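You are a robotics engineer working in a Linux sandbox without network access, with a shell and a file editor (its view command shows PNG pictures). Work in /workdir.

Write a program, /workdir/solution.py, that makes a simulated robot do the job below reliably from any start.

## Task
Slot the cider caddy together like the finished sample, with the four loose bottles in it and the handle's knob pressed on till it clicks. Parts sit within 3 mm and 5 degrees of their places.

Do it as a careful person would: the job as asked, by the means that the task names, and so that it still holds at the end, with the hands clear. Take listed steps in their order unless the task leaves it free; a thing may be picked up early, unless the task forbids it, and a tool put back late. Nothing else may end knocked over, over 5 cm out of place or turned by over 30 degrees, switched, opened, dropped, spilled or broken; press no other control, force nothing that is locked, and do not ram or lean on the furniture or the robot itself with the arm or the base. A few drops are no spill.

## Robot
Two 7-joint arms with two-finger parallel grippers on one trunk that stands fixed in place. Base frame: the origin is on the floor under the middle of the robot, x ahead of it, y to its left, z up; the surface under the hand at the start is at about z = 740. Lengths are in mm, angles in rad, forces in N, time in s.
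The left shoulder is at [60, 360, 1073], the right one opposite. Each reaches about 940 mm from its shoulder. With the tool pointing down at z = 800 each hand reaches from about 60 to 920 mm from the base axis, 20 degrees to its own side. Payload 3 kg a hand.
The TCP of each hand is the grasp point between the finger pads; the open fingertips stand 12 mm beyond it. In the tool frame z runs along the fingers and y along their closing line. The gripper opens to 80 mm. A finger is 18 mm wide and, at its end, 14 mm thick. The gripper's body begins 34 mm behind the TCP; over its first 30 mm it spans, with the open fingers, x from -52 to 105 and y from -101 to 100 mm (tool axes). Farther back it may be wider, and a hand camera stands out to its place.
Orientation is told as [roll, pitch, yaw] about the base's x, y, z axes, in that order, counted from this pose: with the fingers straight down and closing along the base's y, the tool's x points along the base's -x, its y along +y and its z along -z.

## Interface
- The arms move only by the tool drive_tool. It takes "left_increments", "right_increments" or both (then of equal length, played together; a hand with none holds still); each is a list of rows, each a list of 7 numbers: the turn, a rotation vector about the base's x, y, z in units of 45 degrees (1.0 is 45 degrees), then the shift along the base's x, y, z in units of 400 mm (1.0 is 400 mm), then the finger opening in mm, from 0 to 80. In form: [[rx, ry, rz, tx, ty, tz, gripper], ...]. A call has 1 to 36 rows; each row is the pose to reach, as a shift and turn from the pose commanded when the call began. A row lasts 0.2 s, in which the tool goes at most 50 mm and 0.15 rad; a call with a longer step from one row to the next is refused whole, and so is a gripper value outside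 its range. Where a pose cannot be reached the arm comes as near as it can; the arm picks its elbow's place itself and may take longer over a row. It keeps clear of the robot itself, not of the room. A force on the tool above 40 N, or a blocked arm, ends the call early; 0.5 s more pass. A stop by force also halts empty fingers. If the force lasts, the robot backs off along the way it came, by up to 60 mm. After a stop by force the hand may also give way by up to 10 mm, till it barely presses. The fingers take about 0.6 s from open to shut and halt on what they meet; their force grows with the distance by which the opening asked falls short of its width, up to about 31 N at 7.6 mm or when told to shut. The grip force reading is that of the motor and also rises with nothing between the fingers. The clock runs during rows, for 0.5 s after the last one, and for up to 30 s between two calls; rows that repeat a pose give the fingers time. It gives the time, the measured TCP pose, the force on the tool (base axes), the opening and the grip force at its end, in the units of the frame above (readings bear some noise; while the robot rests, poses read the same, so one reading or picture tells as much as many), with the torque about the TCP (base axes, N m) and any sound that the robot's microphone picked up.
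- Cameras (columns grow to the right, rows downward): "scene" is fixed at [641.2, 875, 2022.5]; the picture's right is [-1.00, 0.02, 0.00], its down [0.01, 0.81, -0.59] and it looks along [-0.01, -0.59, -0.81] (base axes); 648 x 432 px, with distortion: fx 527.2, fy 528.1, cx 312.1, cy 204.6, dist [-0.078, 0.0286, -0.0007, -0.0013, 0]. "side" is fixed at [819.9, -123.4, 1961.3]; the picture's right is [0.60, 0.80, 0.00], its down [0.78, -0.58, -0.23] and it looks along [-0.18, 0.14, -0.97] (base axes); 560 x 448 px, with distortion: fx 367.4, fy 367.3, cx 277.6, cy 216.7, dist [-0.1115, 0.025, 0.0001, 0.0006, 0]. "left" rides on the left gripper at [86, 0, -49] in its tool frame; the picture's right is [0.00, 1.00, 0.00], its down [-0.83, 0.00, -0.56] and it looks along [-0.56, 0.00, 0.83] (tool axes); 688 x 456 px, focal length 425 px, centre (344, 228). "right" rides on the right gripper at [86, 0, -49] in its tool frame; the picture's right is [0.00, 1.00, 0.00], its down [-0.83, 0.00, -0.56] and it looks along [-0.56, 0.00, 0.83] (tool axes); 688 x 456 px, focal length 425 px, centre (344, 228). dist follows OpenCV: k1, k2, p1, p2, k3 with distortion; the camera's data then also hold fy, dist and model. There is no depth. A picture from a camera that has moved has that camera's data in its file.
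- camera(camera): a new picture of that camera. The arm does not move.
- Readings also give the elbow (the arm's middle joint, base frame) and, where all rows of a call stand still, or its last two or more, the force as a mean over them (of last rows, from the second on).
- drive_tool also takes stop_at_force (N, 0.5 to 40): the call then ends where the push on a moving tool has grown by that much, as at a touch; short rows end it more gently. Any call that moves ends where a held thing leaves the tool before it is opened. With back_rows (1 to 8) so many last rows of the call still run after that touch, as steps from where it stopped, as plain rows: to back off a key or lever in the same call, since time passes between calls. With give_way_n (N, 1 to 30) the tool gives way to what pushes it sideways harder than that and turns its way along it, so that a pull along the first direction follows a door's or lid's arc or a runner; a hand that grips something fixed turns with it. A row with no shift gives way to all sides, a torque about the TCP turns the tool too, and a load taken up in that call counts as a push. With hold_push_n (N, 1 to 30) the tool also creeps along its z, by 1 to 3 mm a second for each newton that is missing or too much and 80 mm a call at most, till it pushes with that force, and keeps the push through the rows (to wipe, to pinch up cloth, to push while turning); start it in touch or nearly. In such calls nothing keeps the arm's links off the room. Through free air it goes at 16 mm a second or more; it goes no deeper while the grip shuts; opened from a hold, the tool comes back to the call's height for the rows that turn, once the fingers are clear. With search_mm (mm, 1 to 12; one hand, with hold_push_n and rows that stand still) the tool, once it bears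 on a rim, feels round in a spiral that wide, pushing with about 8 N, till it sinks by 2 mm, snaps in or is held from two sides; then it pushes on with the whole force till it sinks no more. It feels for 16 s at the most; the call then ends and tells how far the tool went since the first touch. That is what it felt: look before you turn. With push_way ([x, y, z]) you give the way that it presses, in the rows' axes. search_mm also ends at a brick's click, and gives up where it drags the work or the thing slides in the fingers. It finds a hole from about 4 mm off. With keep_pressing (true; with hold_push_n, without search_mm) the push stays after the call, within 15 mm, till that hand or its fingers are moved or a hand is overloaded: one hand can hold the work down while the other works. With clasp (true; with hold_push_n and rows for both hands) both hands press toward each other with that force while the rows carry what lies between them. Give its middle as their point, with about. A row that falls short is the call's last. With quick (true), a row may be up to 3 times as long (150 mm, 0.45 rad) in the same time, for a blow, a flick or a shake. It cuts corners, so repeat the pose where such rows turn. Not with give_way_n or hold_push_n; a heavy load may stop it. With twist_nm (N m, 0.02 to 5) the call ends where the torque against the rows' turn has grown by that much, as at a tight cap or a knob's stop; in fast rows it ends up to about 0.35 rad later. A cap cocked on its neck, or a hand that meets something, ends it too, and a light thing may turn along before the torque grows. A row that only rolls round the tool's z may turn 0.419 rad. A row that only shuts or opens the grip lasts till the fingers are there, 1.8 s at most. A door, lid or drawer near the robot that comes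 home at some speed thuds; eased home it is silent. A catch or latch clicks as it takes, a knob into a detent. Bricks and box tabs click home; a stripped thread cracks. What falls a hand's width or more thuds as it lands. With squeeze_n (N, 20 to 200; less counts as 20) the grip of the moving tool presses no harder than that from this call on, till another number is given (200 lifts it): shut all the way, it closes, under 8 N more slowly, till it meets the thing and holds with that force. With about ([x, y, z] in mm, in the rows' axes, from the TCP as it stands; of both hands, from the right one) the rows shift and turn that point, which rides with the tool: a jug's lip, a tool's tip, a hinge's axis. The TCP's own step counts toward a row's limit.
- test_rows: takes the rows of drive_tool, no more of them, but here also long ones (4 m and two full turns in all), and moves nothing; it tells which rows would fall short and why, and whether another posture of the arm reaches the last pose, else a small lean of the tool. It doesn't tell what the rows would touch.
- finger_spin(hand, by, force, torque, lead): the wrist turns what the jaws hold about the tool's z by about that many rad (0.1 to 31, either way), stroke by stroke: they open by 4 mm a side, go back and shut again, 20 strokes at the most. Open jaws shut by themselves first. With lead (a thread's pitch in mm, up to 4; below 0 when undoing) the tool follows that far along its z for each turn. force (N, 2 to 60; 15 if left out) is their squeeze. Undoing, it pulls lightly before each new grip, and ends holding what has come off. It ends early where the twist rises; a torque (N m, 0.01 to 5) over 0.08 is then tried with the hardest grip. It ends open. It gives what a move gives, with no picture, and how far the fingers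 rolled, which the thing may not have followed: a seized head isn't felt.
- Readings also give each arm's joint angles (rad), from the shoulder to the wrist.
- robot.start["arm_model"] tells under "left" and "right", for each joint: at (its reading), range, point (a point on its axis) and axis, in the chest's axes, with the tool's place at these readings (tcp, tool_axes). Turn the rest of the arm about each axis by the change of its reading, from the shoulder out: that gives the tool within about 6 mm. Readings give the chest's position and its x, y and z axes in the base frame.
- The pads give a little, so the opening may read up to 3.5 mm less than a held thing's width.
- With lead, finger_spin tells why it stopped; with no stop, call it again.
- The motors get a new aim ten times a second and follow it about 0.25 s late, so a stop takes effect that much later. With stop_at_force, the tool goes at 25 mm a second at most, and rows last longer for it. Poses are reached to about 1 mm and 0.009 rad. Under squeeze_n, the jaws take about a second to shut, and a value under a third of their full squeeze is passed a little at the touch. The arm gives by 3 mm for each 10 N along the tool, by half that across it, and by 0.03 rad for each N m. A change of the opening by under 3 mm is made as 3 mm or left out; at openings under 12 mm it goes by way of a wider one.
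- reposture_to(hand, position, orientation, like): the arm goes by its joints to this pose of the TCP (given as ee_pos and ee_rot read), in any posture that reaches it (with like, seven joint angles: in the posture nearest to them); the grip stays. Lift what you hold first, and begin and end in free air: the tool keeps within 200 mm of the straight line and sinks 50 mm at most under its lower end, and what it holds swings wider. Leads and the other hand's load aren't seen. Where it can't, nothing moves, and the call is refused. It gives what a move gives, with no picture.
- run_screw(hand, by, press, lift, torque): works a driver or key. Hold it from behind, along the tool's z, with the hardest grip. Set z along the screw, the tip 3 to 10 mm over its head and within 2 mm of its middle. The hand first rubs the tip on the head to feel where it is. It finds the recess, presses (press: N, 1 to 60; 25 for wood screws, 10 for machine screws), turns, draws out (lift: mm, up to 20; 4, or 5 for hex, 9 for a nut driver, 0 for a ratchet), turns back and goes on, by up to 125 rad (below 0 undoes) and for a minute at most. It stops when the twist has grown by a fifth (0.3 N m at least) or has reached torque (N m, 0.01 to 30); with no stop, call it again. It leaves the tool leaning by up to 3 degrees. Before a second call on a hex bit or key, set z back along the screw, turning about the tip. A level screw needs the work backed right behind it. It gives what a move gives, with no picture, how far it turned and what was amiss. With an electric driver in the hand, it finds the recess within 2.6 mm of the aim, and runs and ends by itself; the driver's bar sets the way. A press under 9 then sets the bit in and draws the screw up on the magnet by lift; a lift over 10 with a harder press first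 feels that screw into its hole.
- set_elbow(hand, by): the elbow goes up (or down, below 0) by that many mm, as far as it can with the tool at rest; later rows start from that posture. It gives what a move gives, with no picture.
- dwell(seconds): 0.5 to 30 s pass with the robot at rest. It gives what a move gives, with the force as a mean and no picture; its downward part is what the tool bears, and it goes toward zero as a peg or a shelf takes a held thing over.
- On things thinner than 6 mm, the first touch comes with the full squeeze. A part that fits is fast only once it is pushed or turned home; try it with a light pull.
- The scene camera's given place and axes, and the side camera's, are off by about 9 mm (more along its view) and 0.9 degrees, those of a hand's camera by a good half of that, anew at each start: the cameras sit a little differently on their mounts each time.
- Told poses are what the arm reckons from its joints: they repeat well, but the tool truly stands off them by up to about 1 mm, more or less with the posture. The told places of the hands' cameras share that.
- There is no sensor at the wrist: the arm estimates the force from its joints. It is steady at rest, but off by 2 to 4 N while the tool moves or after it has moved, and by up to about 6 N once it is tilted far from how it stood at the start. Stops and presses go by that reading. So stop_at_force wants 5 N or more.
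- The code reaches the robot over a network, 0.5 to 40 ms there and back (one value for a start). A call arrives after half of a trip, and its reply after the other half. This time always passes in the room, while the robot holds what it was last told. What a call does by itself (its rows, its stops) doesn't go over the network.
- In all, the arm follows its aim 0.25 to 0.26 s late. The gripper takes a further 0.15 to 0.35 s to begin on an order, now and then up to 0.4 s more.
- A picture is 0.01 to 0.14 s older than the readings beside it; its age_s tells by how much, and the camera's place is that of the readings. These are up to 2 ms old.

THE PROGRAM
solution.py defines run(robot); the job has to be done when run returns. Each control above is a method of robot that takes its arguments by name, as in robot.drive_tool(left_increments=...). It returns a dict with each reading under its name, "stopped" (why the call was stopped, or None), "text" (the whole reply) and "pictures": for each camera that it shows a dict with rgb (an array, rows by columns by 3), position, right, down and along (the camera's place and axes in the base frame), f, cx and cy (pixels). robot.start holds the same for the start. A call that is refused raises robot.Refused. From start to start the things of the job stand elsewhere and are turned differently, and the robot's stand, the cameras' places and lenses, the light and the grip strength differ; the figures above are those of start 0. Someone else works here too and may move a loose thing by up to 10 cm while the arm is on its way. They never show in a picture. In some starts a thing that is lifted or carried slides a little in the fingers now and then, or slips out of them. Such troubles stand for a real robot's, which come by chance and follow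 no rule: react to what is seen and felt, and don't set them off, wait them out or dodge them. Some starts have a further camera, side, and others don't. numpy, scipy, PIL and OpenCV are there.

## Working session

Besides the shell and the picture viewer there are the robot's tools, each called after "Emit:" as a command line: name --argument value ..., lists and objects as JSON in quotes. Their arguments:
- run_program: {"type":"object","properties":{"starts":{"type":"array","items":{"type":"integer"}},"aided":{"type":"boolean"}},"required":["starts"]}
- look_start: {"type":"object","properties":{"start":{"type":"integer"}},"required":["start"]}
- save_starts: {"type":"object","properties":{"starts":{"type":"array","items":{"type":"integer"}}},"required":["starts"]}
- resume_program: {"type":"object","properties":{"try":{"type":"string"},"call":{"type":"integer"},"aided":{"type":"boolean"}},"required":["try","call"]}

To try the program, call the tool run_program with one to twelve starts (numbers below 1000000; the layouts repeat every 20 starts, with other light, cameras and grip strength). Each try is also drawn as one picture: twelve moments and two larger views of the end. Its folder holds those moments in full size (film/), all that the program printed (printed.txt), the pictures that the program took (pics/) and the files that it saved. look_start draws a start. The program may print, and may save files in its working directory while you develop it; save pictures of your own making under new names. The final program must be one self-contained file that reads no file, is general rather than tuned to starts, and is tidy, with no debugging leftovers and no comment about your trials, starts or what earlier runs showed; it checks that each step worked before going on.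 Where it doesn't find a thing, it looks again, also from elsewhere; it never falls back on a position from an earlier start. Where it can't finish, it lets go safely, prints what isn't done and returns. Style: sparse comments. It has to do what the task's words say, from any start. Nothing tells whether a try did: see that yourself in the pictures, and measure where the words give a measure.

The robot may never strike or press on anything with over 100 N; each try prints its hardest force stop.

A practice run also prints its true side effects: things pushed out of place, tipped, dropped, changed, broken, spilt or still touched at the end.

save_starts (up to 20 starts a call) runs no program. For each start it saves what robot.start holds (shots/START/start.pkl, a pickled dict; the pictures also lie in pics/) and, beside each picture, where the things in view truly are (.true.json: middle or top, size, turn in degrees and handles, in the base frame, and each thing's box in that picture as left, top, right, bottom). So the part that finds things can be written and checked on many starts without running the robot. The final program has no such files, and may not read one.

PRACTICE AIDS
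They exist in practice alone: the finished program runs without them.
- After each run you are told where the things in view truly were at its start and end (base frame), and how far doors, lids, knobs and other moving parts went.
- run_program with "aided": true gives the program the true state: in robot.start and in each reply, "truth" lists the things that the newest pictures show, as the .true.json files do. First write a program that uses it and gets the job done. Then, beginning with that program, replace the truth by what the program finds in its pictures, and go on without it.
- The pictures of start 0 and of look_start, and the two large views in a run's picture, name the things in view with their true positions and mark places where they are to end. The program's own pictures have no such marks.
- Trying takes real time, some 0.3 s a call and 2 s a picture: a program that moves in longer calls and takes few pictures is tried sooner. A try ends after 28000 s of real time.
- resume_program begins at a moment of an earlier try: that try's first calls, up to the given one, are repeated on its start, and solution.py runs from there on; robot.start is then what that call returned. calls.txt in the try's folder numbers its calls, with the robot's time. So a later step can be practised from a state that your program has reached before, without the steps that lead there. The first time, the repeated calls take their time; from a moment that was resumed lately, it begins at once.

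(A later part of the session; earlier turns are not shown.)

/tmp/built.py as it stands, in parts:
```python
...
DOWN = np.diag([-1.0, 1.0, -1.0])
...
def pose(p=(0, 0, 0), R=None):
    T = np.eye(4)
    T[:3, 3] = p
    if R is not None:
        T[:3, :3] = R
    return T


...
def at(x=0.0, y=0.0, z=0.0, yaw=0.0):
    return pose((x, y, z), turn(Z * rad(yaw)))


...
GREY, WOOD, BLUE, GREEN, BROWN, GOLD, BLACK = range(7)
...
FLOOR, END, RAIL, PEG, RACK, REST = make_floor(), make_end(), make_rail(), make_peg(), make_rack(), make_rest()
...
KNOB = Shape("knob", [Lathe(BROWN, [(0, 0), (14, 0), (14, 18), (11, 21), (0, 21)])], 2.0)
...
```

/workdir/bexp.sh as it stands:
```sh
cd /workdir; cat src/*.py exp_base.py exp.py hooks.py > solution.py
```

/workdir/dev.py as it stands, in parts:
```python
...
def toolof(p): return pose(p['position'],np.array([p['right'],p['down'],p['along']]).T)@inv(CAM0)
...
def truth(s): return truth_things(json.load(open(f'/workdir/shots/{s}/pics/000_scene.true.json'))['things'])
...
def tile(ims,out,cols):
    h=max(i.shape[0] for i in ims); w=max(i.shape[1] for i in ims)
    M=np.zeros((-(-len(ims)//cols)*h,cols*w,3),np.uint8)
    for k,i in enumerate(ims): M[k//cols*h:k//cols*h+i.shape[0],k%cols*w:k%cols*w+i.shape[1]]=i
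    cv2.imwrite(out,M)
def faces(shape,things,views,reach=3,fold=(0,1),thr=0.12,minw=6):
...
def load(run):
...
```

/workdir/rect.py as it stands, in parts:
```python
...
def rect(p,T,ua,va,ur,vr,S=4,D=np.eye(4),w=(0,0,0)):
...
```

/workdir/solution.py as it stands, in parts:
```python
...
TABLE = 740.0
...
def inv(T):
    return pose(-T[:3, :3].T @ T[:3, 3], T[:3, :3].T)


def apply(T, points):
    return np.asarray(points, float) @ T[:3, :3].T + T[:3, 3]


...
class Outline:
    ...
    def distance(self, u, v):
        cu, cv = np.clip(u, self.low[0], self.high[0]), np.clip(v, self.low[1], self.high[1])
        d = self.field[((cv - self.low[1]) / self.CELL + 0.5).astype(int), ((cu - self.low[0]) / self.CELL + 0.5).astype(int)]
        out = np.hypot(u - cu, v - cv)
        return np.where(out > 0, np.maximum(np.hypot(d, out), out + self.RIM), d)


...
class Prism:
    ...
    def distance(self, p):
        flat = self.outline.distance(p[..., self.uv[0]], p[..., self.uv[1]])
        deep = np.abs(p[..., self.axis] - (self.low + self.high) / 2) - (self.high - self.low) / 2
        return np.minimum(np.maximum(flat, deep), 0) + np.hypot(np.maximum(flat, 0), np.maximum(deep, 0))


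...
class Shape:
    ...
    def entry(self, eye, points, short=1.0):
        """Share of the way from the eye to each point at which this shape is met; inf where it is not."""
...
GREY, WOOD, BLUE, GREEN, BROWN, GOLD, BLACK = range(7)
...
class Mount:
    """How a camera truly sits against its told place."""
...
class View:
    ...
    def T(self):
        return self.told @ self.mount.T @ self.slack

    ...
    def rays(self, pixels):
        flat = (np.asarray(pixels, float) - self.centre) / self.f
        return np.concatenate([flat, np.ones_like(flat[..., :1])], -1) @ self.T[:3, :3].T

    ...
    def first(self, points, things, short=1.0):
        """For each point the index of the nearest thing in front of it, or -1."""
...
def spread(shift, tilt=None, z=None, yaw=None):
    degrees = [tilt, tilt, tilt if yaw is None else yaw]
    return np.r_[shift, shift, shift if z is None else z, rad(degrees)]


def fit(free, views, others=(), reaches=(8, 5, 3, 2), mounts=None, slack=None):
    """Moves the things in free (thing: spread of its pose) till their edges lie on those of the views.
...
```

View /workdir/v/a.png

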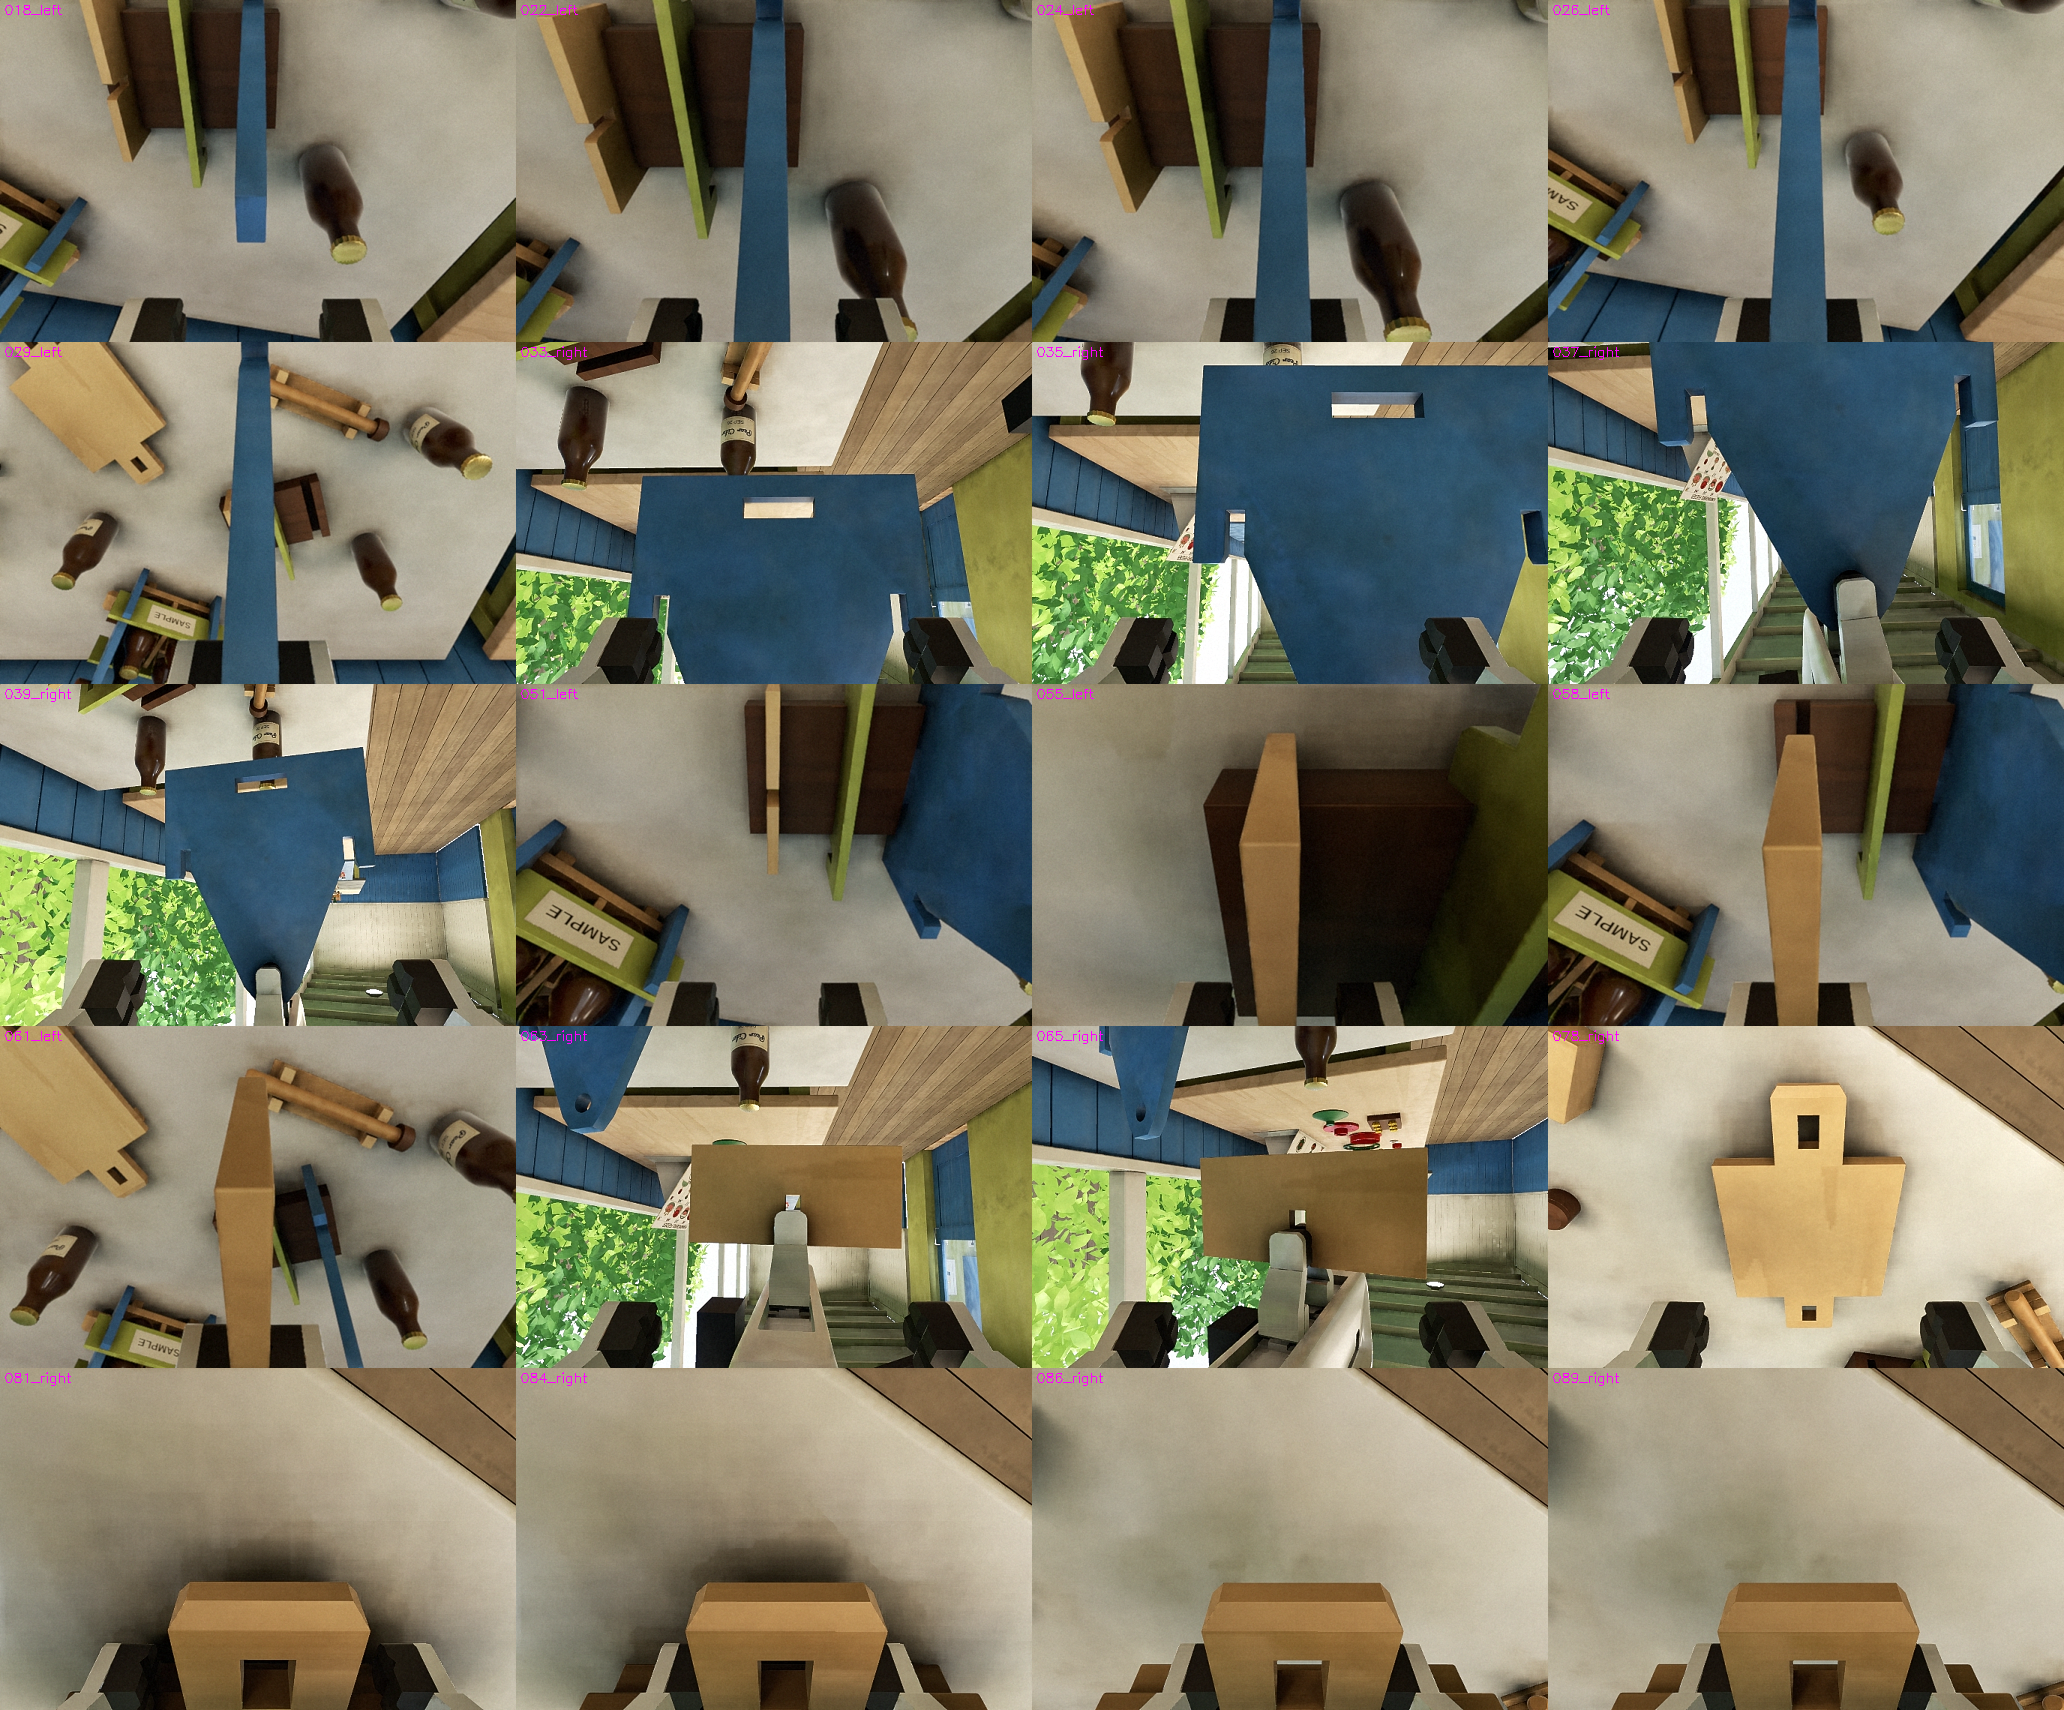

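```bash
cd /workdir
cat > t3.py <<'E'
from dev import *
data=[];ims=[]
def label(v,th,step=3):
    g=np.stack(np.meshgrid(np.arange(0,688,step),np.arange(0,456,step)),-1).reshape(-1,2)
    ray=v.rays(g);eye=v.T[:3,3];P=eye+ray*((TABLE-eye[2])/np.minimum(ray[:,2],-.05))[:,None]
    allt=th+v.fingers;idx=v.first(P,allt,0.);lab=np.full(len(g),-1)
    ok=(idx<0)&(P[:,0]>400)&(P[:,0]<800)&(np.abs(P[:,1])<560);lab[ok]=GREY
    for k,t in enumerate(th):
        m=idx==k
        if not m.any(): continue
        b=inv(t.T);tt=t.shape.entry(apply(b,eye),apply(b,P[m]),0.);q=apply(b,eye+(P[m]-eye)*tt[:,None])
        c=np.array([s.colour for s in t.shape.solids])[np.argmin([s.distance(q) for s in t.shape.solids],0)]
        if t.name=='bottle': c=np.where(c==BROWN,np.where((q[:,2]>10)&(q[:,2]<68),-1,7),c)
        lab[m]=c
    L=lab.reshape(len(np.arange(0,456,step)),-1).astype(np.int16)
    L[cv2.dilate(L,np.ones((3,3)))!=cv2.erode(L,np.ones((3,3)))]=-1
    return L
if __name__=='__main__':
  for s in range(20):
    st=pickle.load(open(f'shots/{s}/start.pkl','rb'))
    for h in('left','right'):
        th=truth(s);m=Mount();v=View(st['pictures'][h],m,toolof(st['pictures'][h]))
        free={t:spread(.3,.02,.1,.3) for t in th if t.name in('floor','end','rail','lower divider','upper divider','holder','rack','handle','bottle')}
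        q=fit(free,[v],th,reaches=(20,14,10,6,4,2),mounts={m:spread(5,.6)})
        n=sum(b for a,b in q.values());qq=sum(a*b for a,b in q.values())/max(n,1)
        if qq<.7: print('skip',s,h,qq,n);continue
        data.append((s,h,v.rgb.astype(np.uint8),label(v,th)))
  pickle.dump(data,open('lab.pkl','wb'))
E
python3 t3.py; cat > t4.py <<'E'
from dev import *
data=pickle.load(open('lab.pkl','rb'))
cols=[(128,128,128),(60,170,230),(255,80,0),(0,200,0),(0,0,200),(0,255,255),(0,0,0),(200,0,200)]
ims=[np.full((600,600,3),255,np.uint8) for _ in range(3)]
rng=np.random.default_rng(0)
for s,h,rgb,L in data:
    sm=cv2.GaussianBlur(rgb.astype(np.float32),(0,0),.6)[::3,::3]
    lg=np.log(sm+6);w=np.median(lg[L==0],0)
    if s<8: print(s,h,np.exp(w)-6,w[0]-w[1],w[2]-w[1])
    lg=lg-w
    for c in (0,1,2,3,4,7,5):
        x=lg[L==c]
        if not len(x): continue
        x=x[rng.integers(len(x),size=150)];a=x[:,0]-x[:,1];b=x[:,2]-x[:,1];l=x[:,1]
        for im,(u,v) in zip(ims,((300+a*200,200-b*200),(300+a*200,150-l*130),(400+b*200,150-l*130))):
            im[np.clip(v.astype(int),0,599),np.clip(u.astype(int),0,599)]=cols[c]
for im,o in zip(ims,((300,200,200),(300,150,130),(400,150,130))):
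    for k in np.arange(-3,3,.5):
        x=int(o[0]+k*200);y=int(o[1]-k*o[2])
        if 0<=x<600: im[::4,x]=0;cv2.putText(im,str(k),(x,590),0,.4,0)
        if 0<=y<600: im[y,::4]=0;cv2.putText(im,str(k),(0,y),0,.4,0)
tile(ims,'v/a.png',3)
E
python3 t4.py
```

```text
skip 4 left 0.4917808219178082 1460
0 left [176.76 169.55 151.16] 0.040235996 -0.11065912
0 right [180.51 172.37 149.73] 0.044589996 -0.1357665
1 left [200.36 191.6  173.75] 0.04336214 -0.09471607
1 right [161.98 154.51 141.38] 0.0454607 -0.085354805
2 left [188.05 177.4  150.12] 0.05643511 -0.16107464
2 right [166.74 163.14 138.32] 0.021059036 -0.15867186
3 left [190.26 186.47 177.88] 0.01950121 -0.045663834
3 right [154.28 152.41 144.91] 0.011734486 -0.04850197
4 right [154.69 149.24 131.14] 0.034542084 -0.12393665
5 left [157.25 154.7  142.09] 0.01575613 -0.08172417
5 right [155.58 150.92 133.46] 0.029317856 -0.11791372
6 left [148.83 139.42 120.69] 0.0627017 -0.13789606
6 right [130.48 127.91 114.3 ] 0.018976688 -0.10724163
7 left [172.11 172.85 151.25] -0.0041542053 -0.12872171
7 right [177.64 174.94 153.15] 0.014845371 -0.12828445
```

View /workdir/v/a.png

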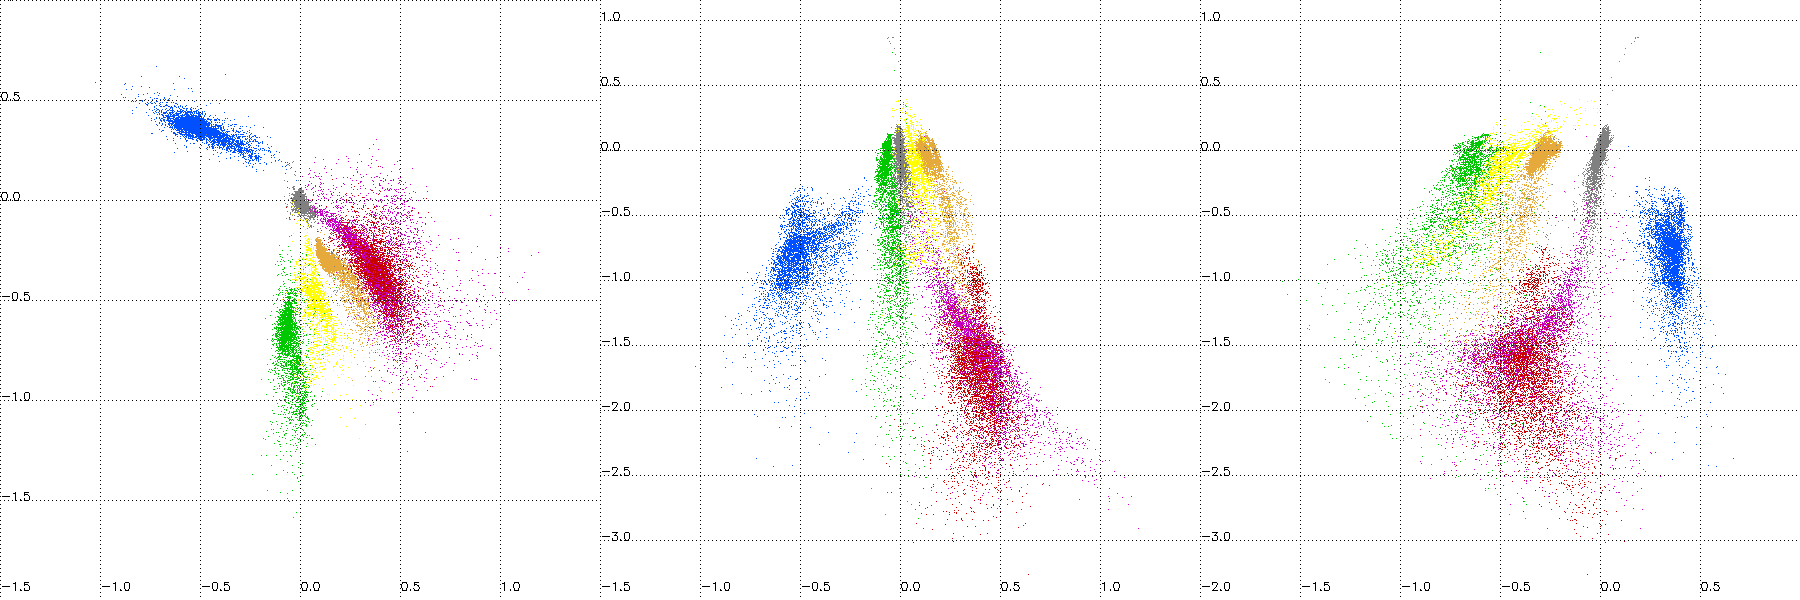

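```bash
cd /workdir; cat > src/c0_colour.py <<'E'


def ramp(x, zero, one):
    return np.clip((x - zero) / (one - zero), 0, 1)


def classify(rgb):
    """For each pixel how well it suits each colour of the kit, with the table taken as grey."""
    logs = np.log(rgb + 6)
    red, blue, light = logs[..., 0] - logs[..., 1], logs[..., 2] - logs[..., 1], logs[..., 1]
    white = np.array([0.03, -0.11, 5.0])
    for spread_ in (0.12, 0.06):
        table = (np.hypot(red - white[0], blue - white[1]) < spread_) & (light > 4.1) & (light < 5.5)
        if table.mean() > 0.03:
            white = np.array([np.median(c[table][::7]) for c in (red, blue, light)], np.float32)
    red, blue, light = red - white[0], blue - white[1], light - white[2]
    chroma, hue = np.hypot(red, blue), np.degrees(np.arctan2(blue, red))
    out = np.zeros(rgb.shape[:2] + (6,), np.float32)
    out[..., GREY] = ramp(chroma, 0.19, 0.11) * ramp(light, -1.1, -0.6)
    out[..., WOOD] = ramp(chroma, 0.12, 0.2) * ramp(hue, -82, -74) * ramp(hue, -38, -48) * ramp(light, -1.7, -0.9)
    out[..., BLUE] = ramp(0.55 * blue - 0.8 * red, 0.12, 0.25)
    out[..., GREEN] = ramp(chroma, 0.2, 0.35) * ramp(hue, -135, -120) * ramp(hue, -82, -89)
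    out[..., BROWN] = ramp(red, 0.06, 0.18) * ramp(hue, -72, -60) * ramp(light, -0.4, -0.85)
    out[..., GOLD] = ramp(chroma, 0.14, 0.25) * ramp(hue, -100, -92) * ramp(hue, -66, -74)
    return out
E
cat > t5.py <<'E'
from dev import *
from rect import rect
log,_=load(4)
last=None
for n,k,o in log:
    if n=='drive_tool':
        h=list(k)[0].split('_')[0];q=np.array(o[h+'_joint angles'])
        if last is None or np.abs(q-last).max()>.25: print(h,o[h+'_ee_pos'],np.degrees(o[h+'_ee_rot']).round(),q)
        last=q
P=pickle.load(open('runs/003_start1/pics.pkl','rb'))
st=pickle.load(open('shots/1/start.pkl','rb'))
m=Mount();V=[View(p,m,toolof(p)) for p in P[7:12]+[st['pictures']['right']]]
th=truth(1);free={t:spread(.5,.02,.1,.5) for t in th}
q=fit(free,V,th,reaches=(20,14,10,6,4,2),mounts={m:spread(5,.6)},slack=spread(.5,.1));print(m.T[:3,3])
for s in (PEG,KNOB): faces(s,th,V,reach=6)
D=m.T
a=rect(P[0],at(520,250,1050)@pose(R=DOWN),X,-Z,(-80,130),(-30,190),D=D)
b=rect(P[2],at(520,300,1050,90)@pose(R=DOWN),Y,-Z,(-130,130),(-30,190),D=D,w=(20,0,0))
peg=[t for t in th if t.name=='peg'][1]
c=rect(P[9],peg.T,Y,Z,(-20,20),(-5,60),S=8,D=D,w=(6,0,0))
M=np.zeros((880,840+1040+320,3),np.uint8);M[:,:840]=a;M[:,840:1880]=b;M[:520,1880:]=c
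cv2.imwrite('v/a.png',M)
E
python3 t5.py
```

```text
right [559.7, -150.8, 1000.3] [0. 0. 0.] [ 0.28  0.06  0.12  2.18 -0.01  0.9   0.4 ]
left [736.3, 281.6, 1050.3] [-0.  0. 16.] [ 0.04  0.43  0.09  1.53 -0.04  1.18  0.41]
left [559.4, 200.3, 1119.9] [ 0.  0. -0.] [ 0.12 -0.1   0.18  2.06  0.02  1.18  0.29]
right [559.7, -99.3, 1080.3] [ -0. -30.  90.] [ 0.28 -0.04  0.09  2.16  0.63  0.92 -1.58]
right [559.7, 104.0, 1030.4] [  1. -41.  89.] [ 0.44  0.3   0.26  1.93  0.86  0.63 -1.53]
right [570.2, 114.1, 1128.3] [  4. -55.  86.] [ 0.32  0.23  0.34  1.85  1.1   0.76 -1.64]
right [514.9, 26.1, 1101.8] [ -0. -46.  75.] [ 0.33 -0.08  0.34  2.26  1.09  0.52 -1.49]
right [559.1, -100.1, 1080.6] [  0. -30.  90.] [ 0.17 -0.04  0.19  2.16  0.64  0.93 -1.58]
left [729.3, 273.4, 1057.3] [-1. -3. 10.] [ 0.05  0.36  0.09  1.63 -0.03  1.09  0.31]
left [766.3, 176.0, 1051.4] [ 0. -0. 16.] [ 0.2   0.62  0.09  1.23 -0.05  1.3   0.56]
left [767.2, 175.2, 799.0] [ 0.  0. 16.] [ 0.21  0.92  0.06  1.38 -0.07  0.85  0.56]
left [766.5, 177.0, 959.4] [ 0. -0. 16.] [ 0.2   0.68  0.07  1.37 -0.05  1.09  0.56]
left [561.4, 199.9, 1041.2] [0. 0. 0.] [ 0.17 -0.03  0.13  2.19  0.01  0.99  0.3 ]
right [570.5, 123.2, 1071.7] [ -1. -48.  89.] [-0.01  0.37  0.77  1.89  0.78  0.53 -1.5 ]
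right [539.4, 142.2, 1053.2] [  0. -55.  69.] [-0.05  0.43  1.01  1.99  1.25  0.02 -1.71]
right [559.7, -99.1, 1079.3] [  0. -30.  90.] [-0.33 -0.04  0.68  2.16  0.65  0.94 -1.59]
left [770.3, 194.0, 994.9] [-5.  1. 19.] [0.17 0.62 0.05 1.38 0.05 1.11 0.52]
left [765.9, 174.3, 1060.5] [ 0.  0. 16.] [ 0.24  0.61  0.02  1.21 -0.01  1.32  0.55]
right [500.2, -151.4, 1050.7] [-0. -0. 31.] [-0.44 -0.24  0.85  2.3   0.21  1.01 -0.26]
right [515.8, -43.9, 900.2] [ 0.  0. 31.] [-0.24  0.41  0.85  2.18 -0.45  0.74  0.38]
right [515.9, -44.2, 761.4] [ 0. -0. 31.] [-0.02  0.7   0.56  2.12 -0.76  0.53  0.58]
right [519.8, -110.3, 850.8] [ 0. -0. 80.] [-0.45  0.51  0.91  2.28 -0.69  0.65 -0.42]
right [520.8, -110.4, 911.5] [-0. -0. 80.] [-0.61  0.38  1.11  2.29 -0.52  0.74 -0.54]
[-1.98  4.39  7.71]
== peg
   ((0.0, 0.0, -1.0), -28.0) +2.15 +-0.20
   ((0.0, 0.0, -1.0), 0.0) -0.14 +-0.07
   ((1.0, 0.0, 0.0), 13.0) -0.13 +-0.02
== knob
   ((0.0, 0.0, -1.0), 0.0) -0.37 +-0.06
```

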